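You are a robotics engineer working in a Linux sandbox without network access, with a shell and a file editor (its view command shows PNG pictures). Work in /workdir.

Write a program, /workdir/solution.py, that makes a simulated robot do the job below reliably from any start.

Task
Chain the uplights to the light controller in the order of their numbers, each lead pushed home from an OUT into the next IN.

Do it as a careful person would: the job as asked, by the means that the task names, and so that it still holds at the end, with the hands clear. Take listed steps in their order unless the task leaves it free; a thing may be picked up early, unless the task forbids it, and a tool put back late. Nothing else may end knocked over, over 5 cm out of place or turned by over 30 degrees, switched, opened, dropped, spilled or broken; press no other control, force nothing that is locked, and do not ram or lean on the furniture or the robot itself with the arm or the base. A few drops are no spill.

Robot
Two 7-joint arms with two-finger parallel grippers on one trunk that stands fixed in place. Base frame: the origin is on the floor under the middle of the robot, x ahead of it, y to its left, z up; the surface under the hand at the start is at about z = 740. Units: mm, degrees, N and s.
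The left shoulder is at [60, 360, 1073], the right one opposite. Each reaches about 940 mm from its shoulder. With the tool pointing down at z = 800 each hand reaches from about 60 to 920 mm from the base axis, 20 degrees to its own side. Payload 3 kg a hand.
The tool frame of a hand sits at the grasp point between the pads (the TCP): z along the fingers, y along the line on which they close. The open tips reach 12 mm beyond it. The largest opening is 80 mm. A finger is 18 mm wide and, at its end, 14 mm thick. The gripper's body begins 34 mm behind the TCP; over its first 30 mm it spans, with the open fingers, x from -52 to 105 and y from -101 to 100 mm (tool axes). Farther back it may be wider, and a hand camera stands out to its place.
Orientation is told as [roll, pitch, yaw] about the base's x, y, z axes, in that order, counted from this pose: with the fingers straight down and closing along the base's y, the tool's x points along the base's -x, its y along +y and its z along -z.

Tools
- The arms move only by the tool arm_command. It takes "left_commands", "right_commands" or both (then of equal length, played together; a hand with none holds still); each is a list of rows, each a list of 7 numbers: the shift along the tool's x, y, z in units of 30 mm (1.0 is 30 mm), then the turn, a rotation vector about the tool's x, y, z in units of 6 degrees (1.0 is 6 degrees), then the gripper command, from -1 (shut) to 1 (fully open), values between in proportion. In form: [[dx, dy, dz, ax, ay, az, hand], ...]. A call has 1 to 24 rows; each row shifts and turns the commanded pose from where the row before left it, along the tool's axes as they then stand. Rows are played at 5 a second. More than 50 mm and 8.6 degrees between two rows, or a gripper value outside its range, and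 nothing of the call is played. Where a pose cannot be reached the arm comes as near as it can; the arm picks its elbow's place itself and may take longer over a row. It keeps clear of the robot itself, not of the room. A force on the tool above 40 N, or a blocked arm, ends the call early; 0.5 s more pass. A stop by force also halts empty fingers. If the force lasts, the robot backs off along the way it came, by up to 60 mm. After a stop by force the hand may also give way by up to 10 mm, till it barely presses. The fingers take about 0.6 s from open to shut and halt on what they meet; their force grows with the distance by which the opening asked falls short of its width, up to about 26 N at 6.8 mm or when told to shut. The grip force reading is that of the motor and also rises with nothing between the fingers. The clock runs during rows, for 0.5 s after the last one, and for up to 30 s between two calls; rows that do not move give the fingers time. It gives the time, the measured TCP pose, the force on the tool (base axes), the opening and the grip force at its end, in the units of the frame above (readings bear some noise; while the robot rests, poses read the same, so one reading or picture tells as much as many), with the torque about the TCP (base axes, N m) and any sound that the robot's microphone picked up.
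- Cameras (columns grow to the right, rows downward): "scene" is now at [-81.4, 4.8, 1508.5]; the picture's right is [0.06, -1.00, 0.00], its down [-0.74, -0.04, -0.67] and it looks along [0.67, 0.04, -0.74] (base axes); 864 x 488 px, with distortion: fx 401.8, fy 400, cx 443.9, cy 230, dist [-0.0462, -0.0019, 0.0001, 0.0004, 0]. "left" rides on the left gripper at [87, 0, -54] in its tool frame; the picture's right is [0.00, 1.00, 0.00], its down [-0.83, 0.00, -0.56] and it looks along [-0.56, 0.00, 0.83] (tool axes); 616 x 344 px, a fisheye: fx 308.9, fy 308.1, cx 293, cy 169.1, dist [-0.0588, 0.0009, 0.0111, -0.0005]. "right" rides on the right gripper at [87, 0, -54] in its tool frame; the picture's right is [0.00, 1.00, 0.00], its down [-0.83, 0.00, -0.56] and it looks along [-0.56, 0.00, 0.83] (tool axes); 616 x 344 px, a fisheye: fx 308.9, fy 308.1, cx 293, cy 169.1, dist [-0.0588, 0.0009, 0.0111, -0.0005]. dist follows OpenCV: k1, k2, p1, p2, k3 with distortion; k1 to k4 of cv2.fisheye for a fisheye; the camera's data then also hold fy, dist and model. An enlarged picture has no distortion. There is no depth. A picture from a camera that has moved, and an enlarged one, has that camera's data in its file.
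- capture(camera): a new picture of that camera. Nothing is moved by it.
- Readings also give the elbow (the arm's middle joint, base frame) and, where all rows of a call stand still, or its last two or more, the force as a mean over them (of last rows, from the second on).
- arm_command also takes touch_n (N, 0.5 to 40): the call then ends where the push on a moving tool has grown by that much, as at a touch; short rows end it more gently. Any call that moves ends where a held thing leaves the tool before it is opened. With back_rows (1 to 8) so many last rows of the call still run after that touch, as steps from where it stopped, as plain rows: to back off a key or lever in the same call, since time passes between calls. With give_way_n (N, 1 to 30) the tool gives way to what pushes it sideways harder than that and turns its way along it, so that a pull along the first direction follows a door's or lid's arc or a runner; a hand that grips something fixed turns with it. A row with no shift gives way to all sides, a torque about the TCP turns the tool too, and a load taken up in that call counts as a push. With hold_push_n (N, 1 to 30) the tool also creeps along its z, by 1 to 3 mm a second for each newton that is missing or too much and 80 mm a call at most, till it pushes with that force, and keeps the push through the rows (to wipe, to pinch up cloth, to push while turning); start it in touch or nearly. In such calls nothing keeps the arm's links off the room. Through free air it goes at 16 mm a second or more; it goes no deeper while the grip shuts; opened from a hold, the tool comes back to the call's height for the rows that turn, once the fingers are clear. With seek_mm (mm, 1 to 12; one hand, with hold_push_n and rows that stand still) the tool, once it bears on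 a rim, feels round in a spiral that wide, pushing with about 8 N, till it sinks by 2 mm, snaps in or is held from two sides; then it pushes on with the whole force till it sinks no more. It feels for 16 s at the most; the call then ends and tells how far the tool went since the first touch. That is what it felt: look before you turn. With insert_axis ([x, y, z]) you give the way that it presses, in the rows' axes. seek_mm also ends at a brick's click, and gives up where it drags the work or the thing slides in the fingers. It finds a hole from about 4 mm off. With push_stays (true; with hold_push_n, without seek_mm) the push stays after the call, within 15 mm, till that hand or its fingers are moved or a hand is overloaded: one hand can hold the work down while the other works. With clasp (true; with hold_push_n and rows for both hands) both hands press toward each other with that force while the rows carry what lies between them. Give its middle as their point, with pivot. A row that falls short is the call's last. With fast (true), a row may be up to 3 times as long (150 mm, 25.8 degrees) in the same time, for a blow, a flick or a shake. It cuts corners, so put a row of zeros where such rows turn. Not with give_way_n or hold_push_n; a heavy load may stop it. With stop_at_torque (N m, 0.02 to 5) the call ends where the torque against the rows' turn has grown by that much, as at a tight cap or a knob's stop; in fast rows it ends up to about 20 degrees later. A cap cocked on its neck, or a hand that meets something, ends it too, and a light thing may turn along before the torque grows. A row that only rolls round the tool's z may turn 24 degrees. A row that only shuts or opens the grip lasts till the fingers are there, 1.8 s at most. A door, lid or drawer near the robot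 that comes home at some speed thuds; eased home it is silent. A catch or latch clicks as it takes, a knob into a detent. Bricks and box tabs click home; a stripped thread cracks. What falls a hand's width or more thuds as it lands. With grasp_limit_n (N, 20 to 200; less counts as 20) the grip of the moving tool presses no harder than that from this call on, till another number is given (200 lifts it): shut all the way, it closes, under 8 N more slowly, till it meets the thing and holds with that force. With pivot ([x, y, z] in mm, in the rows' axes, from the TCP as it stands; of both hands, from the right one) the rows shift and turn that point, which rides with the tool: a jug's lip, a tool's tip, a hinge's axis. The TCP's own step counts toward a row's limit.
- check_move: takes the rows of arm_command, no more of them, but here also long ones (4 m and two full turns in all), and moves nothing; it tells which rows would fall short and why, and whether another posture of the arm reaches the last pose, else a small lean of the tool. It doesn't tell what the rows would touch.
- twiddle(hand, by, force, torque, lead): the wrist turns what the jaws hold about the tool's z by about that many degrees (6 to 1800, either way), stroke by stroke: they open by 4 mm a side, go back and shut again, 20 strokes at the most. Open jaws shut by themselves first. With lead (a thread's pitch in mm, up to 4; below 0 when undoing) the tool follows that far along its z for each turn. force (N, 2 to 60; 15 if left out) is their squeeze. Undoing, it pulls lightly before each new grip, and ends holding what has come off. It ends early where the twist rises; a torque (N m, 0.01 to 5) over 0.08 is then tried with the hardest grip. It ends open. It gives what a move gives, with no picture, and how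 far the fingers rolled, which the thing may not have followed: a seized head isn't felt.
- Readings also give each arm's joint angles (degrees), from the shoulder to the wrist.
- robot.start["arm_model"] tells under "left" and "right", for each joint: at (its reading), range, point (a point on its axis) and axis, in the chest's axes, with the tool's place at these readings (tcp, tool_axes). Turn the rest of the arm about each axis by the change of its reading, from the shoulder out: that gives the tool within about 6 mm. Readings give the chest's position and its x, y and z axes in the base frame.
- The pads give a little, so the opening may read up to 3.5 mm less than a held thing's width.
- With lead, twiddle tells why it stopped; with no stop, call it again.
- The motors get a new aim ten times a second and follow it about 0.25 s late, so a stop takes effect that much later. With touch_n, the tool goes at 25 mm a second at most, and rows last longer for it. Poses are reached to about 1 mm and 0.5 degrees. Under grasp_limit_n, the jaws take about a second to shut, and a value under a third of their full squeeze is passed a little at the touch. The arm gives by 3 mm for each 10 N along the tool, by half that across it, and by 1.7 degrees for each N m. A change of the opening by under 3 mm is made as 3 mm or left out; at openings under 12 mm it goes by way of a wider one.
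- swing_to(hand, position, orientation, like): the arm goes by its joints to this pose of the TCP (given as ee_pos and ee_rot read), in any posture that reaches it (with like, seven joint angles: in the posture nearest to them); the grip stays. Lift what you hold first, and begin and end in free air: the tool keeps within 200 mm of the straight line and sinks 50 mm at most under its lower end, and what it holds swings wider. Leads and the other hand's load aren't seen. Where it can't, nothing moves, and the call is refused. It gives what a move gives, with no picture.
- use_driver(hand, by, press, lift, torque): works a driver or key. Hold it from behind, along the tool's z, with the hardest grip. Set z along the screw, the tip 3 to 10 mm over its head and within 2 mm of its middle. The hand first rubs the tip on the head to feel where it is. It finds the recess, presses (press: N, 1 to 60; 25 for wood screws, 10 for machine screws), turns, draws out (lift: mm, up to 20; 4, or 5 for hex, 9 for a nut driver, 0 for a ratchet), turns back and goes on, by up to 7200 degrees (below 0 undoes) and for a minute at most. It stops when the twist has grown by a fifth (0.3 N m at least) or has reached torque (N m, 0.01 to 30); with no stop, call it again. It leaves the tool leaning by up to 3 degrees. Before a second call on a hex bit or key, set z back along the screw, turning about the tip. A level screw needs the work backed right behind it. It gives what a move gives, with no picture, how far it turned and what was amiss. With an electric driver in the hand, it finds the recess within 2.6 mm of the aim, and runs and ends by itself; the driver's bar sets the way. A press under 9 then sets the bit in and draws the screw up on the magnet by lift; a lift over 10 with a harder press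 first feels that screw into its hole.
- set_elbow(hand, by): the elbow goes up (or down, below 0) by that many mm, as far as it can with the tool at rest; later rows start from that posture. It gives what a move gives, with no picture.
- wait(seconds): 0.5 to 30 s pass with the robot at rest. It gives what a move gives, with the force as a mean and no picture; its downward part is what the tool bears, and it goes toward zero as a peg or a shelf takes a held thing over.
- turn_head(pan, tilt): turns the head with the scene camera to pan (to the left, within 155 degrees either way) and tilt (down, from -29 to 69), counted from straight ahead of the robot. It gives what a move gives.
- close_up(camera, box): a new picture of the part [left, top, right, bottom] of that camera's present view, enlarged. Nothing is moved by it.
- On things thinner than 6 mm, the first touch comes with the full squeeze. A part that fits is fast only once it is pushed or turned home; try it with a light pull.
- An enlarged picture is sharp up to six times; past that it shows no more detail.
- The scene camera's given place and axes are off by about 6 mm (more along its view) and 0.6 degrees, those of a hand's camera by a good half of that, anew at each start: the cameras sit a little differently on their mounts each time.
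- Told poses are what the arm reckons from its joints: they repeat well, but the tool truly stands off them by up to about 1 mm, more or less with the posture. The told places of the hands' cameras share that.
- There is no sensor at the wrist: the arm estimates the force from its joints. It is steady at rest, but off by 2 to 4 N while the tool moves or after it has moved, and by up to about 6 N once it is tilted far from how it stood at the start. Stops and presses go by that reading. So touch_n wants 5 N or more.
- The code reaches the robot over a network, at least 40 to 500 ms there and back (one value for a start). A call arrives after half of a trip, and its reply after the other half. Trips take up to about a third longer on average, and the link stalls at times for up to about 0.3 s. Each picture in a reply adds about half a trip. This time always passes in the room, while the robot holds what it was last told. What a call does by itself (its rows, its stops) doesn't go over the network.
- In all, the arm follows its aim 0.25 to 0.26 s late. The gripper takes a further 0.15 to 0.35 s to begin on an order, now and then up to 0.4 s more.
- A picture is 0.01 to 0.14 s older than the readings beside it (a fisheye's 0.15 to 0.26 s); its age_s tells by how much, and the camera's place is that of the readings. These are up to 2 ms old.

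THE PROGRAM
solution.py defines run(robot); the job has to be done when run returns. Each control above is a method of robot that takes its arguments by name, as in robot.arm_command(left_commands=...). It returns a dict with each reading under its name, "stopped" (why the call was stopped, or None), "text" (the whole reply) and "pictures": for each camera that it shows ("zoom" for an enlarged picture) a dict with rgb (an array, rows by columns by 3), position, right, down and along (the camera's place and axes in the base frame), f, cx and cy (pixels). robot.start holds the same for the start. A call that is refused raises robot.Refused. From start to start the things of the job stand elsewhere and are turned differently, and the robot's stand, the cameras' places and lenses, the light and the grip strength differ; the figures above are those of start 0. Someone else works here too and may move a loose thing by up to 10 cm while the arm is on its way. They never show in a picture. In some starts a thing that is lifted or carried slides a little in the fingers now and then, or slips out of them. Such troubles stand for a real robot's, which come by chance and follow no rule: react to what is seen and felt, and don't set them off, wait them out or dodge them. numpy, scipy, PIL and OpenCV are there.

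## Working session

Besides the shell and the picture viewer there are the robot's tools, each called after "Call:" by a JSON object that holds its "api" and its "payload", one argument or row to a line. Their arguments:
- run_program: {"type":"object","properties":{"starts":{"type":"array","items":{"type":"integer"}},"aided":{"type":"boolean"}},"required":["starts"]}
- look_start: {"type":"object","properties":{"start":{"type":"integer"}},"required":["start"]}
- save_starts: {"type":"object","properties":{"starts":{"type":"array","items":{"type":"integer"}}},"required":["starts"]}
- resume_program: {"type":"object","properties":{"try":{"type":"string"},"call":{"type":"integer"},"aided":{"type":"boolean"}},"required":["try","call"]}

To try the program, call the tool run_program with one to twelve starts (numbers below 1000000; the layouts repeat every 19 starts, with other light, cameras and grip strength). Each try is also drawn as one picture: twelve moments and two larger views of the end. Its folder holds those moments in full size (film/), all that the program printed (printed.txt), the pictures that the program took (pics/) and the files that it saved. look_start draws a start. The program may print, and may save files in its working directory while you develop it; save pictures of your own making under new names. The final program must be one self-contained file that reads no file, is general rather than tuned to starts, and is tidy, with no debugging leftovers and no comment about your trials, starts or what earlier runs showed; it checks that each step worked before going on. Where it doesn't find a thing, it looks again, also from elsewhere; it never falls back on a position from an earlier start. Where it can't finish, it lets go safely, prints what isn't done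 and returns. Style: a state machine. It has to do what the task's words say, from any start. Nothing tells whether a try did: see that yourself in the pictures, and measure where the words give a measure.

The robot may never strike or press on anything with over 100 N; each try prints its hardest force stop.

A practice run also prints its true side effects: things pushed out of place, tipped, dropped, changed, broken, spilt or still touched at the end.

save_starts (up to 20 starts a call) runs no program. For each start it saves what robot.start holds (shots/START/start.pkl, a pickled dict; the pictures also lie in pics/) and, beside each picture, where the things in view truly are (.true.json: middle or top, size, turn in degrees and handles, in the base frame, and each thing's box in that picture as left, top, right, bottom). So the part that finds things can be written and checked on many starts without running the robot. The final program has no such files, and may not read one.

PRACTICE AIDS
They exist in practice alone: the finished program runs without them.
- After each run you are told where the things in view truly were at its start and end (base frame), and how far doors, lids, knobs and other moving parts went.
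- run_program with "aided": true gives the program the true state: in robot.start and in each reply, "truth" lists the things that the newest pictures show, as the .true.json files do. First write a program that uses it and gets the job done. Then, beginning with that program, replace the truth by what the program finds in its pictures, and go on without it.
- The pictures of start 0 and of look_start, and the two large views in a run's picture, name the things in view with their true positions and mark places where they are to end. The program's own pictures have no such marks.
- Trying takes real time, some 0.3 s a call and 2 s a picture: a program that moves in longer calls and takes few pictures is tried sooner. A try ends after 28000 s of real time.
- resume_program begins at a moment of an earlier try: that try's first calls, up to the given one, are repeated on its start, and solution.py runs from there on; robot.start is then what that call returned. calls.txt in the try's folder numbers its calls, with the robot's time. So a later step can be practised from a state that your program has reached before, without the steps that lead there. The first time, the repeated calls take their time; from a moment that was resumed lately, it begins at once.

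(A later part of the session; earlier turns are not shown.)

```bash
cd /workdir && cat src/p1_vision.py
```

```text
"""Chain the uplights to the light controller with the three leads.

Units are mm, degrees and N. The frame of a device has its origin on the table under the middle of
its front face, x into the device and z up. A plug is told by the front of its barrel and by the
direction of its pin.
"""
import contextlib
import functools
import itertools

import cv2
import numpy as np
from scipy.ndimage import gaussian_filter1d, map_coordinates, minimum_filter1d
from scipy.optimize import least_squares
from scipy.spatial.distance import cdist
from scipy.spatial.transform import Rotation

TABLE = 740.0
UP = np.array([0.0, 0.0, 1.0])
HANDS = ("left", "right")
SIDE = {"left": 1.0, "right": -1.0}

# The things of the job.
SOCKET_HEIGHT = 50.0
SIZE = {"uplight": (125.0, 125.0, 159.0), "controller": (140.0, 170.0, 90.0)}
PORTS = {"uplight": {"IN": 31.0, "OUT": -31.0}, "controller": {"OUT": -44.8}}
LABEL_HEIGHT, LABEL_RADIUS = 120.7, 22.6
PIN, BARREL, BOOT, CORD = 30.0, 32.0, 12.0, 430.0
PIN_RADIUS, BARREL_RADIUS, BOOT_RADIUS, CORD_RADIUS, ROUNDING = 3.2, 7.3, 4.5, 2.5, 0.6
HUES = {"red": 0.0, "yellow": 48.0, "blue": 222.0}


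# ---------------------------------------------------------------- geometry

def turn(axis, degrees):
    return Rotation.from_rotvec(np.radians(degrees) * np.asarray(axis, float)).as_matrix()


def heading(yaw):
    return np.array([np.cos(np.radians(yaw)), np.sin(np.radians(yaw)), 0.0])


def yaw_of(vector):
    return float(np.degrees(np.arctan2(vector[1], vector[0])))


def wrap(degrees):
    return (degrees + 180.0) % 360.0 - 180.0


def unit(vector):
    return vector / np.linalg.norm(vector, axis=-1, keepdims=True)


def length(vector):
    return float(np.linalg.norm(vector))


def apart(points, others):
    """Seen from above: how far each point is from the nearest of the others."""
    return cdist(points[:, :2], np.reshape(others, (-1, 3))[:, :2]).min(axis=1, initial=999.0)


def corners(middle, half):
    return middle + np.array(list(itertools.product((-1.0, 1.0), repeat=3))) * half


# ---------------------------------------------------------------- pictures

def tint_of(rgb):
    """The colour cast of a picture's prevailing light grey."""
    pixels = rgb.reshape(-1, 3)[::7]
    high, low = pixels.max(axis=1), pixels.min(axis=1)
    grey = pixels[(high - low < 0.3 * high) & (high >= np.median(high))]
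    return np.float32(np.median(grey / grey.mean(axis=1, keepdims=True), axis=0) if len(grey) > 50 else np.ones(3))


class View:
    """A picture with its camera. frame holds the axes of what carried the camera."""

    def __init__(self, picture, frame, mount):
        self.picture, self.frame = picture, frame
        self.rgb = picture["rgb"].astype(np.float32)
        self.bright = cv2.GaussianBlur(self.rgb.mean(axis=2), (0, 0), 0.8)
        self.tint = tint_of(self.rgb)
        self.focal = np.array([picture["f"], picture.get("fy", picture["f"])])
        self.centre = np.array([picture["cx"], picture["cy"]])
        self.remount(mount)

    def remount(self, mount, shift=0.0):
        """Corrects the told camera by a shift and a turn in its carrier's axes."""
        axes = np.array([self.picture[key] for key in ("right", "down", "along")], float)
        self.eye = np.array(self.picture["position"], float) + self.frame @ mount[:3] + shift
        self.axes = axes @ turn(self.frame @ mount[3:], 1.0).T
        return self

    def project(self, points):
        local = (np.asarray(points, float) - self.eye) @ self.axes.T
        across = np.hypot(local[..., 0], local[..., 1]) + 1e-9
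        model, k = self.picture.get("model"), self.picture.get("dist")
        if model == "fisheye":
            t = np.arctan2(across, local[..., 2])
            radius = t * np.polyval([k[3], k[2], k[1], k[0], 1.0], t * t)
        else:
            radius = across / np.maximum(local[..., 2], 1e-3)
            if model == "radial":
                radius = radius * np.polyval([k[1], k[0], 1.0], np.minimum(radius, 1.6) ** 2)
        return local[..., :2] * (radius / across)[..., None] * self.focal + self.centre

    def shows(self, points, border=0.0):
        pixels, (height, width) = self.project(points), self.bright.shape
        return np.all((pixels >= border) & (pixels <= [width - 1 - border, height - 1 - border]), -1)

    def flat(self, points):
        """The colours at a grid of points, smoothed to the grid's pitch."""
        pixels = np.clip(self.project(points), -1e4, 1e4).astype(np.float32)
        row, column = pixels.shape[0] // 2, pixels.shape[1] // 2
        pitch = min(length(pixels[row, column + 1] - pixels[row, column]), 6.0)
        rgb = cv2.GaussianBlur(self.rgb, (0, 0), 0.4 * pitch) if pitch > 1.3 else self.rgb
        return cv2.remap(rgb, pixels[..., 0], pixels[..., 1], cv2.INTER_LINEAR,
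                         borderMode=cv2.BORDER_REPLICATE)


def level_grid(x_range, y_range, z, pitch):
    x, y = np.meshgrid(np.arange(*x_range, pitch), np.arange(*y_range, pitch), indexing="ij")
    return np.stack([x, y, np.full_like(x, z, dtype=float)], axis=-1)


def match(image, templates):
    """Normalised correlations with templates of one size, indexed by their middle; flat regions score nothing."""
    layers, size = cv2.split(image), templates[0].shape[1::-1]
    spread = np.maximum(sum(cv2.blur(layer * layer, size) - cv2.blur(layer, size) ** 2 for layer in layers), 0.0) + 30.0
    scores = []
    for template in templates:
        template = template - template.mean(axis=(0, 1))
        scores.append(sum(cv2.filter2D(layer, -1, part) for layer, part in zip(layers, cv2.split(template / length(template)))))
    return np.stack(scores) / np.sqrt(spread * size[0] * size[1])


def likeness(a, b):
    a, b = a - a.mean(), b - b.mean()
    return float((a * b).sum() / (length(a) * length(b) + 1e-6))


# ---------------------------------------------------------------- devices

class Device:
    def __init__(self, kind, origin, yaw, score=0.0):
        self.kind, self.origin, self.yaw, self.score = kind, np.array(origin, float), yaw, score
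        self.number = 0

    def __str__(self):
        return "uplight %d" % self.number if self.kind == "uplight" else "the controller"

    @property
    def inward(self):
        return heading(self.yaw)

    @property
    def middle(self):
        depth, _, height = SIZE[self.kind]
        return self.world([depth / 2, 0.0, height / 2])

    @property
    def case(self):
        """The corners of the case."""
        return self.middle + corners(0.0, np.array(SIZE[self.kind]) / 2) @ turn(UP, self.yaw).T

    def world(self, points):
        return np.asarray(points, float) @ turn(UP, self.yaw).T + self.origin

    def socket(self, port):
        return self.world([0.0, PORTS[self.kind][port], SOCKET_HEIGHT])

    def moved(self, change):
        other = Device(self.kind, self.origin + change[:3], self.yaw + change[3], self.score)
        other.number = self.number
        return other

    def distance(self, points):
        """Distance of points from the case, below 0 inside it."""
        beyond = np.abs((points - self.middle) @ turn(UP, self.yaw)) - np.array(SIZE[self.kind]) / 2
        return np.linalg.norm(np.maximum(beyond, 0.0), axis=-1) + np.minimum(beyond.max(axis=-1), 0.0)

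    def face(self, view, y_range, z_range, pitch):
        """The front face's brightness as one sees it from the front."""
        y, z = np.meshgrid(np.arange(*y_range, -pitch), np.arange(*z_range, -pitch))
        return view.flat(self.world(np.stack([0 * y, y, z], axis=-1))).max(axis=2), y, z


LEDS = [np.array([62.5, 0.0, 159.0]) + 30.9 * heading(angle) for angle in range(30, 360, 60)]
BUTTONS = [(np.array([56.0, 29.7 * (2 - i), 90.0]), (11.3, 11.9), colour) for i, colour in enumerate(
    [(170, 45, 40), (45, 130, 65), (40, 75, 165), (210, 210, 205), (205, 150, 30)])]
DISPLAY = (np.array([107.5, 32.3, 90.0]), (18.1, 40.8), (35, 33, 35))


def top_template(kind, yaw, pitch):
    """What the top of a device looks like from above, round its middle."""
    reach = pitch * round((54.0 if kind == "uplight" else 62.0) / pitch)
    span = (-reach, reach + pitch / 2)
    local = level_grid(span, span, 0.0, pitch) @ turn(UP, yaw) + [SIZE[kind][0] / 2, 0.0, 0.0]
    if kind == "uplight":
        image = np.where(np.hypot(local[..., 0] - 62.5, local[..., 1]) < 53.0, 135.0, 45.0)
        for led in LEDS:
            image[np.linalg.norm((local - led)[..., :2], axis=-1) < 12.4] = 195.0
    else:
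        image = np.full(local.shape, (128.0, 132.0, 143.0))
        for middle, half, colour in BUTTONS + [DISPLAY]:
            image[np.all(np.abs(local - middle)[..., :2] < half, axis=-1)] = colour
    return cv2.GaussianBlur(image.astype(np.float32), (0, 0), 0.8)


def face_score(view, uplight):
    """How much an uplight's front shows its rings and its label where they should be."""
    image, y, z = uplight.face(view, (56.0, -57.0), (148.0, 30.0), 2.0)
    radius = np.hypot(y, z - LABEL_HEIGHT)
    template = np.where(radius < 13.0, 0.5, radius < LABEL_RADIUS)
    for offset in PORTS["uplight"].values():
        template += np.abs(np.hypot(y - offset, z - SOCKET_HEIGHT) - 11.0) < 1.3
    return likeness(image, cv2.GaussianBlur(template, (0, 0), 1.0))


def find_devices(view, kind, count):
    """Devices of one kind whose top the view shows, best first."""
    pitch, (depth, _, height) = 2.5, SIZE[kind]
    grid = level_grid((480.0, 1100.0), (-680.0, 680.0), TABLE + height, pitch)
    image = view.flat(grid)
    image = image.mean(axis=2) if kind == "uplight" else image
    yaws = np.arange(-30.0, 30.0, 7.5) if kind == "uplight" else np.arange(-50.0, 51.0, 5.0)
    scores = match(image, [top_template(kind, yaw, pitch) for yaw in yaws])
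    best = np.where(view.shows(grid, 5.0), scores.max(axis=0), -1.0)
    found = []
    for _ in range(count + 2):
        at = np.unravel_index(best.argmax(), best.shape)
        if best[at] < 0.45:
            break
        foot, yaw = grid[at] - height * UP, yaws[scores[:, at[0], at[1]].argmax()]
        turns = np.arange(-60.0, 61.0, 2.0) if kind == "uplight" else [yaw]
        choices = [Device(kind, foot - depth / 2 * heading(angle), float(angle)) for angle in turns]
        for choice in choices:
            choice.score = min(best[at], face_score(view, choice)) if kind == "uplight" else best[at] - 0.25
        found += [device for device in [max(choices, key=lambda choice: choice.score)] if device.score > 0.35]
        best[np.linalg.norm(grid - grid[at], axis=-1) < 90.0] = -1.0
    return sorted(found, key=lambda device: -device.score)[:count]


def find_again(view, uplight, reach=75.0):
    """An uplight where its top shows best within reach of its supposed place."""
    grid = level_grid(*[(at - reach - 60.0, at + reach + 60.0) for at in uplight.middle[:2]], TABLE + SIZE["uplight"][2], 2.5)
    offsets = (grid - uplight.middle) * [1.0, 1.0, 0.0]
    scores = match(view.flat(grid).mean(axis=2), [top_template("uplight", uplight.yaw, 2.5)])[0]
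    scores[(np.linalg.norm(offsets, axis=-1) > reach) | ~view.shows(grid, 5.0)] = -1.0
    at = np.unravel_index(scores.argmax(), scores.shape)
    return uplight.moved([*offsets[at], 0.0])


DIGITS = {
    1: [[(-8, 8), (1, 13), (1, -13)], [(-8, -12.5), (9, -12.5)]],
    2: [[(-7.5, 7), (-5, 11.5), (0, 13), (5, 11.5), (7.5, 7), (5, 1.5), (-5, -6.5), (-8, -12.5), (8.5, -12.5)]],
    3: [[(-7.5, 8), (-4, 12), (1, 13), (6, 11), (7, 6), (4, 1.5), (-2, 0.5), (5, -1), (8, -6),
         (6, -11), (0, -13), (-5, -11.5), (-8, -7)]],
}


def digit_scores(view, device):
    """How much the label of an uplight looks like each number."""
    image, _, _ = device.face(view, (22.0, -22.5), (LABEL_HEIGHT + 24.0, LABEL_HEIGHT - 24.5), 1.0)
    scores = {}
    for number, strokes in DIGITS.items():
        drawn = np.full((4 * 35, 4 * 27), 255, np.uint8)
        lines = [np.int32([(54 + 4 * x, 70 - 4 * z) for x, z in stroke]) for stroke in strokes]
        cv2.polylines(drawn, lines, False, 0, 20)
        template = cv2.GaussianBlur(cv2.resize(drawn, (27, 35), interpolation=cv2.INTER_AREA), (0, 0), 1.0)
        scores[number] = float(cv2.matchTemplate(image, np.float32(template), cv2.TM_CCOEFF_NORMED).max())
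    return scores


# ---------------------------------------------------------------- plugs on the table

def colourfulness(rgb, colour):
    """From 0 to 1: how surely each pixel has a lead's colour. The picture is white-balanced."""
    hue, saturation, value = cv2.split(cv2.cvtColor(np.float32(rgb), cv2.COLOR_RGB2HSV))
    chroma = saturation * value / (value + 12.0)
    near = np.clip((26.0 - np.abs(wrap(hue - HUES[colour]))) / 8.0, 0.0, 1.0)
    return near * np.clip((chroma - 0.15) / 0.35, 0.0, 1.0)


class Plug:
    def __init__(self, colour, front, axis, score=0.0):
        self.colour, self.front, self.axis, self.score = colour, np.array(front, float), axis, score

    @property
    def yaw(self):
        return yaw_of(self.axis)

    @property
    def middle(self):
        return self.at(-BARREL / 2)

    @property
    def tail(self):
        return self.at(-BARREL - BOOT)

    @property
    def frame(self):
        across = unit(np.cross(UP, self.axis))
        return np.stack([self.axis, across, np.cross(self.axis, across)], axis=1)

    def at(self, along):
        return self.front + np.multiply.outer(along, self.axis)

    def moved(self, change):
        """Shifted along, across and up, then pitched and turned about the rear of its barrel."""
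        axis = self.frame @ turn([0.0, -change[3], change[4]], 1.0)[:, 0]
        return Plug(self.colour, self.at(-BARREL) + self.frame @ change[:3] + BARREL * axis, axis, self.score)

    def distance(self, points):
        """Distance of points from the barrel and the boot."""
        along = np.clip((points - self.front) @ self.axis, BARREL_RADIUS - BARREL - BOOT, 0.0)
        return np.linalg.norm(points - self.at(along), axis=-1) - BARREL_RADIUS


def barrel_filter(yaw, pitch):
    """Weights that answer to a barrel with bare table beside and before it."""
    span = (-pitch * round(30.0 / pitch), pitch * (round(30.0 / pitch) + 0.5))
    along, across, _ = np.abs(np.moveaxis(level_grid(span, span, 0.0, pitch) @ turn(UP, yaw), -1, 0))
    core = (along < 15.0) & (across < 6.5)
    flank = (along < 15.0) & (across > 10.0) & (across < 16.0)
    ends = (along > 20.0) & (along < 26.0) & (across < 8.0)
    return np.float32(core / core.sum() - 0.7 * flank / flank.sum() - 0.5 * ends / ends.sum())


class Ground:
    """A part of the table as one view shows it, laid flat at the height of a lying plug's axis."""

    def __init__(self, view, x_range, y_range, devices, pitch):
        self.eye, self.pitch = view.eye, pitch
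        self.grid = level_grid(x_range, y_range, TABLE + BARREL_RADIUS, pitch)
        image, seen = view.flat(self.grid) / view.tint, np.uint8(view.shows(self.grid))
        for device in devices:
            cells = self.cells(self.lowered(device.case, TABLE + BARREL_RADIUS))
            cv2.fillConvexPoly(seen, cv2.convexHull(np.int32(np.clip(cells[:, ::-1], -1e4, 1e4))), 0)
        self.dark = np.clip((0.55 - image.max(axis=2) / np.median(image.max(axis=2))) / 0.3, 0.0, 1.0)
        self.colours = {colour: colourfulness(image, colour) * seen for colour in HUES}

    def cells(self, points):
        return (points - self.grid[0, 0])[..., :2] / self.pitch

    def lowered(self, points, height):
        """Where the lines of sight through the points reach a height."""
        return self.eye + (points - self.eye) * (self.eye[2] - height) / np.maximum(self.eye[2] - points[:, 2:], 10.0)

    def points(self):
        """Where on the table each lead's colour shows."""
        return {colour: self.lowered(self.grid[layer > 0.4], TABLE + CORD_RADIUS) for colour, layer in self.colours.items()}

    def raised(self, points, plugged):
        """The points of a cord at the height that it has where it hangs from these plugs."""
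        for _ in range(2):
            height = np.interp(apart(points, [plug.tail for plug in plugged]), (40.0, 200.0, 300.0), (SOCKET_HEIGHT, 22.0, CORD_RADIUS))
            points = self.lowered(points, TABLE + height[:, None])
        return points

    def pieces(self, colour):
        """Into how many parts a colour falls."""
        areas = cv2.connectedComponentsWithStats(np.uint8(self.colours[colour] > 0.35))[2][1:, cv2.CC_STAT_AREA]
        return int((areas * self.pitch ** 2 > 20.0).sum())

    def like_a_tail(self, colour, middle, direction):
        """How much what lies in one direction from a barrel's middle looks like a black boot and a cord."""
        def strip(image, *stretch):
            points = middle + level_grid(stretch, (-4.5, 4.6), 0.0, 1.5) @ turn(UP, yaw_of(direction)).T
            return map_coordinates(image, np.moveaxis(self.cells(points), -1, 0), order=1, mode="nearest")

        return strip(self.dark, 17.0, 25.0).mean() + strip(self.colours[colour], 31.0, 44.0).max(axis=1).mean()

    def plugs(self, colour):
        """The plugs of one colour, best first."""
        layer, found = self.colours[colour], []
        thick = np.argwhere(cv2.blur(layer, (round(12.0 / self.pitch),) * 2) > 0.45)
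        if len(thick) == 0:
            return found
        low, high = np.maximum(thick.min(axis=0) - round(32.0 / self.pitch), 0), thick.max(axis=0) + round(32.0 / self.pitch)
        grid, part = (array[low[0]:high[0], low[1]:high[1]] for array in (self.grid, layer))
        yaws = np.arange(0.0, 180.0, 7.5)
        scores = np.stack([cv2.filter2D(part, -1, barrel_filter(yaw, self.pitch)) for yaw in yaws])
        best = scores.max(axis=0)
        while best.max() > 0.5 and len(found) < 4:
            at = np.unravel_index(best.argmax(), best.shape)
            middle, axis = grid[at], heading(yaws[scores[:, at[0], at[1]].argmax()])
            axis = max((axis, -axis), key=lambda way: self.like_a_tail(colour, middle, -way))
            found.append(Plug(colour, middle + BARREL / 2 * axis, axis, float(best[at])))
            along, across = np.abs((grid - middle) @ axis), np.abs((grid - middle) @ np.cross(UP, axis))
            best[(np.hypot(along, across) < 14.0) | (across + 0.2 * along < 11.0)] = -1.0
        return found
```

```bash
cd /workdir && cat src/p2_fit.py
```

```text
# ---------------------------------------------------------------- fitting models to edges
# Edges are an array of (point, tangent, direction of the brighter side).

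def circle_edges(middle, u, v, radius, outward, count=28):
    angles = np.linspace(0.0, 2 * np.pi, count, endpoint=False)
    radial = np.outer(np.cos(angles), u) + np.outer(np.sin(angles), v)
    return np.stack([middle + radius * radial, np.cross(np.cross(u, v), radial), outward * radial], axis=1)


def line_edges(start, end, brighter, count=7):
    points = np.linspace(start, end, count)
    return np.stack(np.broadcast_arrays(points, unit(points[-1] - points[0]), brighter), axis=1)


def rectangle_edges(middle, half):
    x, y = np.eye(3)[:2] * np.array(half)[:, None]
    return np.concatenate([line_edges(middle + a - 0.7 * b, middle + a + 0.7 * b, unit(a))
                           for a, b in ((x, y), (-x, y), (y, x), (-y, x))])


def own_edges(kind):
    """The edges on the front and on the top of a device, in its own frame."""
    x, y, z = np.eye(3)
    sockets = [np.array([0.0, offset, SOCKET_HEIGHT]) for offset in PORTS[kind].values()]
    if kind == "controller":
        return (circle_edges(sockets[0], y, z, 11.9, 1.0, 56),
                np.concatenate([rectangle_edges(middle, half) for middle, half, _ in BUTTONS + [DISPLAY]]))
    rings = [circle_edges(socket, y, z, *ring) for socket in sockets for ring in ((12.1, -1.0), (10.0, 1.0))]
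    return (np.concatenate(rings + [circle_edges(LABEL_HEIGHT * z, y, z, LABEL_RADIUS, -1.0)]),
            np.concatenate([circle_edges(led, x, y, 12.4, -1.0, 20) for led in LEDS]))


OWN_EDGES = {kind: own_edges(kind) for kind in SIZE}


def placed(edges, origin, frame):
    edges = edges @ frame.T
    edges[:, 0] += origin
    return edges


def device_edges(device, with_top):
    front, top = OWN_EDGES[device.kind]
    return placed(np.concatenate([front, top]) if with_top else front, device.origin, turn(UP, device.yaw))


def sample(image, pixels):
    return map_coordinates(image, [pixels[..., 1], pixels[..., 0]], order=1, mode="nearest")


def find_edges(view, image, edges, reach, contrast):
    """Where, within reach of each edge, the image steps up: the pixels, their normals, which are sure."""
    points = edges[:, 0]
    pixels = view.project(points)
    normals = unit((view.project(points + 0.1 * edges[:, 1]) - pixels)[:, ::-1] * [1.0, -1.0] + 1e-12)
    normals *= np.sign(((view.project(points + 0.1 * edges[:, 2]) - pixels) * normals).sum(axis=1))[:, None]
    span = np.maximum(reach * view.focal[0] / np.linalg.norm(points - view.eye, axis=1), 2.5)
    offsets = span[:, None] * np.linspace(-1.0, 1.0, 41)
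    slope = gaussian_filter1d(sample(image, pixels[:, None] + offsets[..., None] * normals[:, None]), 1.5, order=1)
    steepest = slope.argmax(axis=1)
    each, inner = np.arange(len(points)), np.clip(steepest, 1, 39)
    before, peak, after = (slope[each, inner + i] for i in (-1, 0, 1))
    between = np.clip(0.5 * (before - after) / (before - 2 * peak + after - 1e-9), -1.0, 1.0)
    pixels = pixels + (offsets[each, inner] + between * span / 20.0)[:, None] * normals
    step = sample(image, pixels + 2.0 * normals) - sample(image, pixels - 2.0 * normals)
    return pixels, normals, (steepest == inner) & (step > contrast) & view.shows(points, 4.0)


def drawn(parts):
    """The pixels at which each (view, image, edges) has its edges."""
    return np.concatenate([view.project(edges[:, 0]) for view, _, edges in parts])


def fit_edges(model, slack, reaches, contrast, tolerance=1.0, start=0.0):
    """The change that lays a model on its pictures, and which edges then agree with them.

    model(change) gives a (view, image, edges) for each picture; slack is how far each entry of the
    change is expected to go; tolerance is in pixels."""
    change = np.zeros(len(slack)) + start
    for reach in reaches:
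        pixels, normals, sure = map(np.concatenate, zip(*[find_edges(*part, reach, contrast) for part in model(change)]))

        def misses(trial):
            return ((drawn(model(trial)) - pixels) * normals).sum(axis=1) / tolerance

        def cost(trial):
            miss = misses(trial)[sure]
            return np.concatenate([np.sign(miss) * np.sqrt(np.log1p(miss * miss)), trial / slack])

        change = least_squares(cost, change, x_scale=slack, max_nfev=12).x
    return change, sure & (np.abs(misses(change)) < 1.5)


def locate_device(view, device, reach, from_above):
    """The device as it lies best on the edges near its supposed place, and the share that agree.

    A view from the front tells little about its turn, which is then kept nearly as it is."""
    shifts = level_grid((-reach, reach + 0.1), (-reach, reach + 0.1), 0.0, 1.0).reshape(-1, 1, 3)
    best = (-np.inf, device)
    for yaw in (0.0, -4.0, 4.0) if from_above else (0.0,):
        edges = device_edges(device.moved([0.0, 0.0, 0.0, yaw]), from_above)[::2]
        bright, dark = (sample(view.bright, view.project(shifts + edges[:, 0] + side * edges[:, 2])) for side in (1, -1))
        scores = np.clip(bright - dark, -10.0, 40.0).mean(axis=1)
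        if scores.max() > best[0]:
            best = (scores.max(), device.moved([*shifts[scores.argmax(), 0], yaw]))
    rough, slack = best[1], np.array([3.0, 3.0, 0.2, 3.0] if from_above else [3.0, 3.0, 1.0, 0.15])
    change, agree = fit_edges(lambda change: [(view, view.bright, device_edges(rough.moved(change), from_above))],
                              slack, (2.5, 1.5, 1.0), 12.0)
    return rough.moved(change), float(agree.mean())


def locate_freely(view, uplight):
    """An uplight as it lies in a view whose camera may stand off in any direction, also in height."""
    found = find_again(view, uplight)
    sight = unit(found.world(np.mean(LEDS, axis=0)) - view.eye)
    return max((locate_device(view, found.moved([*(farther * sight), 0.0]), 3.0, True) for farther in np.arange(-36.0, 28.0, 9.0)),
               key=lambda choice: choice[1])[0]


def calibrate_hand(views, device):
    """A hand camera's error on its mount, the pose of the uplight that it saw, and the share that agree."""
    def model(change):
        edges = device_edges(device.moved(change[6:10]), True)
        return [(view.remount(change[:6], shift), view.bright, edges)
                for view, shift in zip(views, change[10:].reshape(-1, 3))]

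    pixels = drawn([(view, None, device_edges(locate_freely(view, device), True)) for view in views])
    slack = np.array([3.0] * 3 + [0.35] * 3 + [25.0, 25.0, 0.3, 3.0] + [0.4] * 3 * len(views))
    rough = least_squares(lambda change: np.append((drawn(model(change)) - pixels)[::8] / 4.0, change / slack), 0 * slack, x_scale=slack).x
    change, agree = fit_edges(model, slack, (5.0, 3.0, 1.5, 1.0), 12.0, start=rough)
    return change[:6], device.moved(change[6:10]), float(agree.mean())


def calibrate_head(view, seen, measured):
    """The scene camera's error, from devices as its view had them and as the hands measured them."""
    slack = np.array([6.0, 6.0, 12.0, 0.6, 0.6, 0.6])
    pixels = view.project(np.concatenate([device_edges(device, True)[::8, 0] for device in seen]))
    edges = np.concatenate([device_edges(device, True) for device in measured])
    points = np.concatenate([device_edges(device, True)[::8, 0] for device in measured])
    rough = least_squares(lambda mount: np.append(view.remount(mount).project(points) - pixels, mount / slack),
                          np.zeros(6), x_scale=slack).x
    change, agree = fit_edges(lambda change: [(view.remount(rough + change), view.bright, edges)],
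                              slack / 2, (3.0, 1.5), 12.0, 0.6)
    return rough + change, float(agree.mean())


def barrel_edges(plug, eye):
    """The outline of a plug's barrel and of the foot of its boot, seen from eye, in the plug's frame."""
    x, y, z = np.eye(3)
    eye = (eye - plug.front) @ plug.frame
    middle, parts = -BARREL / 2 * x, []
    for cap in (x, -x):
        rim = circle_edges(middle + (BARREL / 2 - ROUNDING) * cap, y, z, BARREL_RADIUS - ROUNDING, 1.0, 48)
        sight = unit(eye - rim[:, 0])
        on_side, on_cap = (sight * rim[:, 2]).sum(axis=1, keepdims=True), sight @ cap[:, None]
        outward = unit(np.abs(on_cap) * rim[:, 2] + np.abs(on_side) * cap)
        rim[:, 0], rim[:, 2] = rim[:, 0] + ROUNDING * outward, -outward
        parts.append(rim[(on_side * np.sign(on_cap))[:, 0] < 0.0])
    toward = unit(eye * [0.0, 1.0, 1.0])
    if abs(unit(eye - middle)[0]) < 0.9:
        parts += [line_edges(BARREL_RADIUS * side - 2.0 * x, BARREL_RADIUS * side - (BARREL - 2.0) * x, -side, 16)
                  for side in (np.cross(toward, x), np.cross(x, toward))]
    else:
        foot = circle_edges(-BARREL * x, y, z, BOOT_RADIUS, 1.0, 36)
        parts.append(foot[foot[:, 2] @ toward > -0.2])
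    return np.concatenate(parts)


def hue_image(view, colour):
    """How strongly each pixel shows a lead's colour."""
    hue = np.cos(np.radians(HUES[colour] - np.array([0.0, 120.0, 240.0])))
    return np.maximum(cv2.GaussianBlur(view.rgb, (0, 0), 1.0) / view.tint @ hue, 0.0)


def between_fingers(edges):
    return edges[np.abs(edges[:, 0, 1]) < BARREL_RADIUS - 1.2]


def fit_plug(view, plug, slack, reaches, choose=np.asarray):
    """The plug as it lies best on its barrel's outline, or on a chosen part of it, and the share that agrees.

    slack holds the shifts along, across and up, then pitch and yaw."""
    image, edges = hue_image(view, plug.colour), choose(barrel_edges(plug, view.eye))

    def model(change):
        moved = plug.moved(change)
        return [(view, image, placed(edges, moved.front, moved.frame))]

    change, agree = fit_edges(model, np.array(slack), reaches, 12.0, 1.5)
    return plug.moved(change), float(agree.mean())


def fit_held(view, plug):
    """The plug between the fingers, which may have slid or tipped from its supposed place, and the share that agrees."""
    image, alongs, choices = hue_image(view, plug.colour), np.arange(-12.0, 13.0, 4.0), []
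    for up, pitch in itertools.product(np.arange(-12.0, 14.0, 0.8), np.arange(-20.0, 21.0, 4.0)):
        rough = plug.moved([0.0, 0.0, up, pitch, 0.0])
        edges = placed(between_fingers(barrel_edges(rough, view.eye)), rough.front, rough.frame)
        points = edges[:, 0] + np.outer(alongs, rough.axis)[:, None]
        inside, outside = (sample(image, view.project(points + side * edges[:, 2])) for side in (0.9, -0.9))
        scores = np.clip(inside - outside, -20.0, 40.0).mean(axis=1)
        choices.append((scores.max(), rough.moved([alongs[scores.argmax()], 0.0, 0.0, 0.0, 0.0])))
    fits = [fit_plug(view, rough, (2.0, 2.0, 2.0, 3.0, 0.5), (3.0, 1.5, 0.8), between_fingers)
            for rough in (plug, max(choices, key=lambda choice: choice[0])[1])]
    return fits[1] if fits[1][1] > fits[0][1] + 0.05 else fits[0]
```

```bash
cd /workdir && cat src/p3_arm.py
```

```text
# ---------------------------------------------------------------- the hand and the room it needs
# A pose is the tool's position and its axes. The hand leans back by TILT when it holds a plug, so
# that it stays clear of a device's face when the plug is home.

TILT, GRIP_BACK, GRIP_HEIGHT = 28.0, 31.5, 16.0
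GRIP_POINT = -GRIP_BACK + (GRIP_HEIGHT - BARREL_RADIUS) * np.tan(np.radians(TILT))
CARRY_HEIGHT, ABOVE_ALL, SWING_HEIGHT = TABLE + 85.0, TABLE + 190.0, TABLE + 270.0
CAMERA, CAMERA_LEAN = np.array([87.0, 0.0, -54.0]), 34.2
SPARE_REACH, GOOD_ROOM, MOST_YAW = 12.0, 12.0, 110.0


class Setback(Exception):
    """A step didn't come out as it should."""


def hand_axes(yaw, tilt=TILT, roll=0.0):
    return turn(UP, yaw) @ turn([1, 0, 0], roll) @ turn([0, 1, 0], -tilt) @ np.diag([-1.0, 1.0, -1.0])


def looking(eye, yaw, tilt):
    axes = hand_axes(yaw, tilt)
    return eye - axes @ CAMERA, axes


def shifted(pose, by):
    return pose[0] + by, pose[1]


def at_height(pose, z):
    return shifted(pose, (z - pose[0][2]) * UP)


def drawn_back(pose, by):
    return shifted(pose, -by * pose[1][:, 2])


def spin_between(axes, other):
    return np.degrees(Rotation.from_matrix(axes.T @ other).as_rotvec())


def alike(pose, other, distance, angle):
    return length(pose[0] - other[0]) < distance and length(spin_between(pose[1], other[1])) < angle


def steps(start, goal, step, angle):
    """Evenly spaced poses from start to goal, without the first."""
    spin = spin_between(start[1], goal[1])
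    count = int(max(length(goal[0] - start[0]) / step, length(spin) / angle)) + 1
    return [(start[0] + share * (goal[0] - start[0]), start[1] @ turn(spin, share))
            for share in np.arange(1, count + 1) / count]


class Hold:
    """How a plug sits in the hand, in the tool's axes."""

    def __init__(self, plug, pose):
        self.colour = plug.colour
        self.front, self.axis = (plug.front - pose[0]) @ pose[1], plug.axis @ pose[1]

    def plug(self, pose):
        return Plug(self.colour, pose[0] + pose[1] @ self.front, pose[1] @ self.axis)

    def pose(self, front, yaw, roll=0.0, along=GRIP_POINT):
        """The hand's pose that has the plug at front and pointing to yaw.

        A plug can pitch between the pads; it is then in place at the point that along names."""
        axes = hand_axes(yaw, TILT, roll)
        return front + along * heading(yaw) - axes @ (self.front + along * self.axis), axes


def proper_hold(colour):
    return Hold(Plug(colour, [GRIP_BACK, 0.0, BARREL_RADIUS], heading(0.0)), (GRIP_HEIGHT * UP, hand_axes(0.0)))


def balls(x, y, z, radius):
    return np.array(list(itertools.product(x, y, z, [radius])), float)


HAND_BODY = np.concatenate([
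    balls((-9, 9), np.linspace(-91, 91, 27), np.linspace(-102, -45, 8), 10),
    balls((-48, -32), (-13, 0, 13), (-80, -66, -52), 4),
    balls((85, 93, 100), (-4, 4), (-74, -62), 10),
    balls((0,), (0,), (-150, -165), 44),
    balls((0,), (0,), (-205, -235), 55),
])


def clearance(pose, opening, obstacles, hold=None):
    """The gap between the hand, with the plug it holds, and the obstacles or the table."""
    fingers = [balls((0,), (y, -y), z, radius) for y, z, radius in (
        (opening / 2 + 6, (4, -6), 10), (opening / 2 + 12, (-18, -30), 12))]
    pin = [] if hold is None else [np.array([[*(hold.front + along * hold.axis), 5.0] for along in (0, 12, 25)])]
    parts = np.concatenate([HAND_BODY] + fingers + pin)
    points = parts[:, :3] @ pose[1].T + pose[0]
    gaps = [(thing.distance(points) - parts[:, 3]).min() for thing in obstacles]
    return float(min(gaps + [(points[:len(HAND_BODY), 2] - HAND_BODY[:, 3]).min() - TABLE]))


def path_clearance(poses, opening, obstacles, hold=None):
    return min(clearance(pose, opening, obstacles, hold)
               for a, b in zip(poses, poses[1:]) for pose in steps(a, b, 12.0, 6.0))


def clearest(paths, opening, obstacles, hold=None):
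    """The first of these paths that is about as clear as its ends are, else the clearest."""
    enough = min(13.0, *(clearance(paths[0][end], opening, obstacles, hold) for end in (0, -1))) - 1.0
    gaps = []
    for path in paths:
        gaps.append(path_clearance(path, opening, obstacles, hold))
        if gaps[-1] >= enough:
            break
    return paths[int(np.argmax(gaps))]


def route(start, goal, opening, obstacles, hold=None):
    """Poses that lead to goal clear of the obstacles: straight, else round them on the robot's side."""
    paths = [[start, goal]]
    for back in (0.0, 30.0, 60.0, 100.0, 150.0):
        x = min(start[0][0], goal[0][0]) - back
        paths.append([start] + [shifted(pose, [x - pose[0][0], 0.0, 0.0]) for pose in (start, goal)] + [goal])
    return clearest(paths, opening, obstacles, hold)[1:]


def way_up(pose, height, opening, obstacles, hold=None):
    """Poses that lead from pose back along the fingers and then up to a height."""
    near = drawn_back(pose, 30.0)
    tops = [at_height(shifted(near, [-back, side, 0.0]), max(height, near[0][2]))
            for back in (15.0, 50.0, 100.0) for side in (0.0, -0.6 * back, 0.6 * back)]
    return [near, clearest([[near, top] for top in tops], opening, obstacles, hold)[-1]]


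def roll_and_twist(hold, seat, obstacles):
    """The roll about the plug's axis that lets the hand past the obstacles, the twist it has room for, and a mark for that room."""
    rolls = np.arange(-54.0, 55.0, 1.5)
    entry, half_in, home = ([clearance(hold.pose(seat.at(along), seat.yaw, roll), 2 * BARREL_RADIUS, obstacles) for roll in rolls]
                            for along in (-34.0, -15.0, 0.0))
    choices = []
    for reach in range(1, 9):
        least = np.minimum(entry, minimum_filter1d(np.minimum(half_in, home), 2 * reach + 1, mode="constant", cval=-99.0))
        marks = np.interp(least, (-99.0, 0.0, 3.0, 12.0), (-250.0, 0.0, 3.45, 4.8)) + 0.6 * reach - 0.01 * np.abs(rolls)
        choices.append((marks.max(), rolls[marks.argmax()], 1.5 * reach))
    mark, roll, twist = max(choices)
    return roll, twist, mark


# ---------------------------------------------------------------- the robot

class Linkage:
    """An arm's joints and links, for choosing a posture in which it follows a path well."""

    def __init__(self, model, chest):
        self.at, self.range = np.array(model["at"]), np.array(model["range"])
        self.points, self.axes = np.array(model["point"]) + chest, unit(np.array(model["axis"]))
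        self.tool = np.array(model["tcp"]) + chest, np.array(model["tool_axes"]).T
        self.shoulder = self.points[0]
        self.outmost = abs(self.shoulder[1]) + 80.0

    def forward(self, angles):
        """The tool's pose, the elbow's place and the Jacobian at these angles."""
        spins = Rotation.from_rotvec(np.radians(angles - self.at)[:, None] * self.axes).as_matrix()
        frame, origin, points, axes = np.eye(3), np.zeros(3), [], []
        for point, axis, spin in zip(self.points, self.axes, spins):
            points.append(origin + frame @ point)
            axes.append(frame @ axis)
            origin, frame = origin + frame @ (point - spin @ point), frame @ spin
        position = origin + frame @ self.tool[0]
        return (position, frame @ self.tool[1]), points[3], np.hstack([np.cross(axes, position - points) / 300.0, axes]).T

    def toward(self, angles, pose, rounds):
        """The angles that take the tool to a pose with the least motion, and the room that they leave.

        Room is the least of the margins, in degrees or their like: to the joints' ends, to a straight
        wrist, to singular postures, and to the elbow's outmost place."""
        for _ in range(rounds):
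            now, elbow, jacobian = self.forward(angles)
            miss = np.append((pose[0] - now[0]) / 300.0, np.radians(now[1] @ spin_between(now[1], pose[1])))
            step = jacobian.T @ np.linalg.solve(jacobian @ jacobian.T + 1e-4 * np.eye(6), miss)
            angles = angles + np.degrees(step) / max(1.0, length(step) / 0.6)
        return angles, min((angles - self.range[:, 0]).min(), (self.range[:, 1] - angles).min() + 5.0,
                           angles[5] / 2 + 15.0, 150.0 * np.linalg.svd(jacobian, compute_uv=False)[-1],
                           (self.outmost - elbow[1] * np.sign(self.shoulder[1])) / 2,
                           99.0 - 3000.0 * length(miss))

    def room_along(self, angles, path):
        least = np.inf
        for pose in [pose for a, b in zip(path, path[1:]) for pose in steps(a, b, 70.0, 14.0)]:
            angles, room = self.toward(angles, pose, 3)
            least = min(least, room)
            if least < -20.0:
                break
        return least

    def postures(self, pose):
        """Postures that reach a pose, with the elbow swung to all its places."""
        found = []
        for swing, wrist in itertools.product((-40.0, 20.0, 80.0), (-60.0, 60.0)):
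            seed = np.array([swing + 15.0, 20.0 + 0.4 * abs(swing), -0.8 * swing, 130.0, wrist, 60.0, 0.0])
            first = self.toward(seed, pose, 9)[0]
            for sense in (1.0, -1.0):
                angles, drift = first, sense * np.linalg.svd(self.forward(first)[2])[2][-1]
                for _ in range(16):
                    angles, room = self.toward(angles + 22.0 * drift, pose, 2)
                    free = np.linalg.svd(self.forward(angles)[2])[2][-1]
                    drift = free * np.sign(free @ drift)
                    if room > 5.0 and all(length(angles - other) > 15.0 for other in found):
                        found.append(angles)
        return found

    def best_postures(self, path, present):
        """The most room that a path can have, and a few unlike postures to begin it in, the best first."""
        choices = [(min(self.room_along(angles, path), 30.0), angles) for angles in self.postures(path[0])]
        choices.sort(key=lambda choice: 0.02 * length(choice[1] - present) - choice[0])
        best = []
        for room, angles in choices:
            if room > min(choices[0][0] - 1.0, 5.0) and all(length(angles - other) > 45.0 for other in best):
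                best.append(angles)
        return choices[0][0] if choices else -99.0, best[:4]


class Line:
    """The line to the robot. It keeps the latest readings and what was heard."""

    def __init__(self, robot):
        self.robot, self.reading, self.sounds = robot, robot.start, []

    def order(self, control, **arguments):
        self.reading = getattr(self.robot, control)(**arguments)
        self.sounds.append(str(self.reading.get("heard") or ""))
        return self.reading

    def heard(self, sound):
        return any(sound in text for text in self.sounds)

    def capture(self, camera):
        return self.robot.capture(camera=camera)["pictures"][camera]

    def close_up(self, camera, whole, points, aspect):
        """An enlarged picture of that part of the whole view in which the points lie."""
        size = np.array(whole.bright.shape[::-1], float)
        pixels = np.clip(whole.project(points), 0.0, size)
        low, high = pixels.min(axis=0), pixels.max(axis=0)
        half = np.minimum(np.array([aspect, 1.0]) * ((high - low) / [aspect, 1.0]).max(), size - 1.0) / 2
        middle = np.clip((low + high) / 2, half + 0.1, size - half - 0.1)
        box = [float(edge) for edge in (*(middle - half), *(middle + half))]
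        return self.robot.close_up(camera=camera, box=box)["pictures"]["zoom"]


class Head:
    def __init__(self, line):
        self.line, self.mount, self.direction, self.whole = line, np.zeros(6), None, None

    def look(self, direction, points=None):
        """What the scene camera sees with the head at this pan and tilt; enlarged round any points."""
        if direction != self.direction:
            self.line.order("turn_head", pan=direction[0], tilt=direction[1])
        if direction != self.direction or points is None:
            picture = self.line.capture("scene")
            frame = np.array([picture[key] for key in ("right", "down", "along")], float).T
            self.direction, self.whole = direction, View(picture, frame, self.mount)
        if points is None:
            return self.whole
        picture = self.line.close_up("scene", self.whole.remount(self.mount), points, 16.0 / 9.0)
        return View(picture, self.whole.frame, self.mount)


class Arm:
    def __init__(self, line, name):
        self.line, self.name = line, name
        self.asked = 80.0
        self.mount = np.zeros(6)
        self.first_pose, self.first_picture = self.pose, line.reading["pictures"][name]
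        self.linkage = Linkage(line.reading["arm_model"][name], np.array(line.reading["chest position"]))
        self.rest = (np.array([380.0, 340.0 * SIDE[name], 1200.0]), hand_axes(0.0, 0.0))

    def read(self, what):
        return np.array(self.line.reading[self.name + "_" + what], float)

    @property
    def pose(self):
        angles = Rotation.from_euler("xyz", self.read("ee_rot"), degrees=True)
        return self.read("ee_pos"), angles.as_matrix() @ hand_axes(0.0, 0.0)

    @property
    def opening(self):
        return float(self.read("opening"))

    @property
    def angles(self):
        return self.read("joint angles")

    def keep_off(self, wall):
        """Keeps the resting hand and the elbow away from a wall on this arm's side."""
        self.rest[0][1] = SIDE[self.name] * min(340.0, abs(wall.y) - 260.0)
        self.linkage.outmost = min(440.0, abs(wall.y) - 70.0)

    def spare_reach(self, pose):
        """How much farther the arm could stretch at this pose, from the lengths of its links."""
        wrist = pose[0] - 207.0 * pose[1][:, 2] - self.linkage.shoulder
        along = wrist @ pose[1][:, 2]
        return 717.0 - float(np.hypot(along, length(wrist - along * pose[1][:, 2]) - 88.0))

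    def reaches(self, pose):
        return self.spare_reach(pose) > SPARE_REACH and abs(yaw_of(np.cross(pose[1][:, 1], UP))) < MOST_YAW

    def row(self, shift=(0.0, 0.0, 0.0), spin=(0.0, 0.0, 0.0)):
        return [float(value) for value in (*np.divide(shift, 30.0), *np.divide(spin, 6.0), self.asked / 40.0 - 1.0)]

    def play(self, rows, **options):
        """Plays the rows and tells why they were stopped, if they were."""
        for first in range(0, len(rows), 24):
            reply = self.line.order("arm_command", **{self.name + "_commands": rows[first:first + 24]}, **options)
            if reply["stopped"]:
                return reply["stopped"]
        return None

    def trace(self, poses, **options):
        """Makes the steps that lie between the poses, from wherever the arm was last sent."""
        return self.play([self.row((b[0] - a[0]) @ a[1], spin_between(a[1], b[1]))
                          for a, b in zip(poses, poses[1:])], **options)

    def follow(self, path, step, **options):
        poses = [self.pose]
        for goal in path:
            poses += steps(poses[-1], goal, step, min(7.5, step / 3.0))
        return self.trace(poses, **options)

    def is_at(self, pose, distance=2.5, angle=1.5):
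        return alike(self.pose, pose, distance, angle)

    def move(self, *path, step=35.0, **options):
        stopped = self.follow(path, step, **options)
        if not stopped and not self.is_at(path[-1]):
            stopped = self.follow(path[-1:], step, **options)
        if stopped or not self.is_at(path[-1]):
            raise Setback("the %s arm didn't arrive: %s" % (self.name, stopped or "it fell short"))

    def settle(self, pose):
        for _ in range(2):
            if not self.is_at(pose, 0.6, 0.5):
                self.follow([pose], 10.0)

    def feel_to(self, pose, step, force=7.0):
        """Goes to the pose slowly, halting at a touch, and tells by how much it stayed short."""
        self.follow([pose], step, touch_n=force)
        return length(self.pose[0] - pose[0])

    def grip(self, opening):
        self.asked = float(opening)
        self.play([self.row()])

    def travel(self, pose):
        """From above the devices to another pose above them."""
        height = max(self.pose[0][2], pose[0][2])
        self.move(at_height(self.pose, max(self.pose[0][2], ABOVE_ALL)), at_height(pose, (height + pose[0][2]) / 2), pose)

    def overview(self, plug):
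        """A pose high above a plug from which the hand's camera sees it."""
        yaw = float(np.clip(plug.yaw, -60.0, 60.0))
        poses = [at_height((plug.middle - back * heading(way), hand_axes(way, tilt)), SWING_HEIGHT)
                 for back, tilt in ((20.0, -10.0), (70.0, 0.0), (120.0, 12.0), (170.0, 24.0)) for way in (yaw, 0.0)]
        return next((pose for pose in poses if self.spare_reach(pose) > 50.0), poses[-1])

    def swing(self, pose, postures):
        """From high above the table to another such pose, in the first of the postures that the arm can get into."""
        orientation = Rotation.from_matrix(pose[1] @ hand_axes(0.0, 0.0)).as_euler("xyz", degrees=True)
        for _ in range(2):
            for angles in postures:
                with contextlib.suppress(self.line.robot.Refused):
                    self.line.order("swing_to", hand=self.name, position=pose[0].tolist(),
                                    orientation=orientation.tolist(), like=angles.tolist())
                    return
            if self.is_at(pose):
                return
            self.follow([pose], 45.0)

    def prepare(self, path):
        """High above the table: changes the posture if the arm wouldn't follow a path well in this one."""
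        path = [self.pose] + path
        room = self.linkage.room_along(self.angles, path)
        if room < GOOD_ROOM / 2:
            better, postures = self.linkage.best_postures(path, self.angles)
            if better > room + 4.0:
                self.swing(self.pose, postures)

    def park(self):
        """From above the devices to the arm's resting posture, out of the scene camera's view."""
        upright = self.linkage.toward(np.array([0.0, -45.0, 0.0, 140.0, 0.0, 85.0, 0.0]), self.rest, 9)[0]
        if self.pose[0][2] < SWING_HEIGHT - 5.0:
            self.follow([at_height(self.pose, SWING_HEIGHT)], 45.0)
        if not self.is_at(self.rest, 30.0, 5.0) or np.abs(self.angles - upright).max() > 30.0:
            self.swing(self.rest, [upright])

    def look(self, points=None):
        """What the hand's camera sees once the arm is at rest; enlarged round any points."""
        self.play([self.row()] * 2)
        position, axes = self.pose
        if points is None:
            return View(self.line.capture(self.name), axes, self.mount)
        then = (points - position) @ axes @ self.first_pose[1].T + self.first_pose[0]
        whole = View(self.first_picture, axes, np.zeros(6))
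        return View(self.line.close_up(self.name, whole, then, 1.0), axes, self.mount)
```

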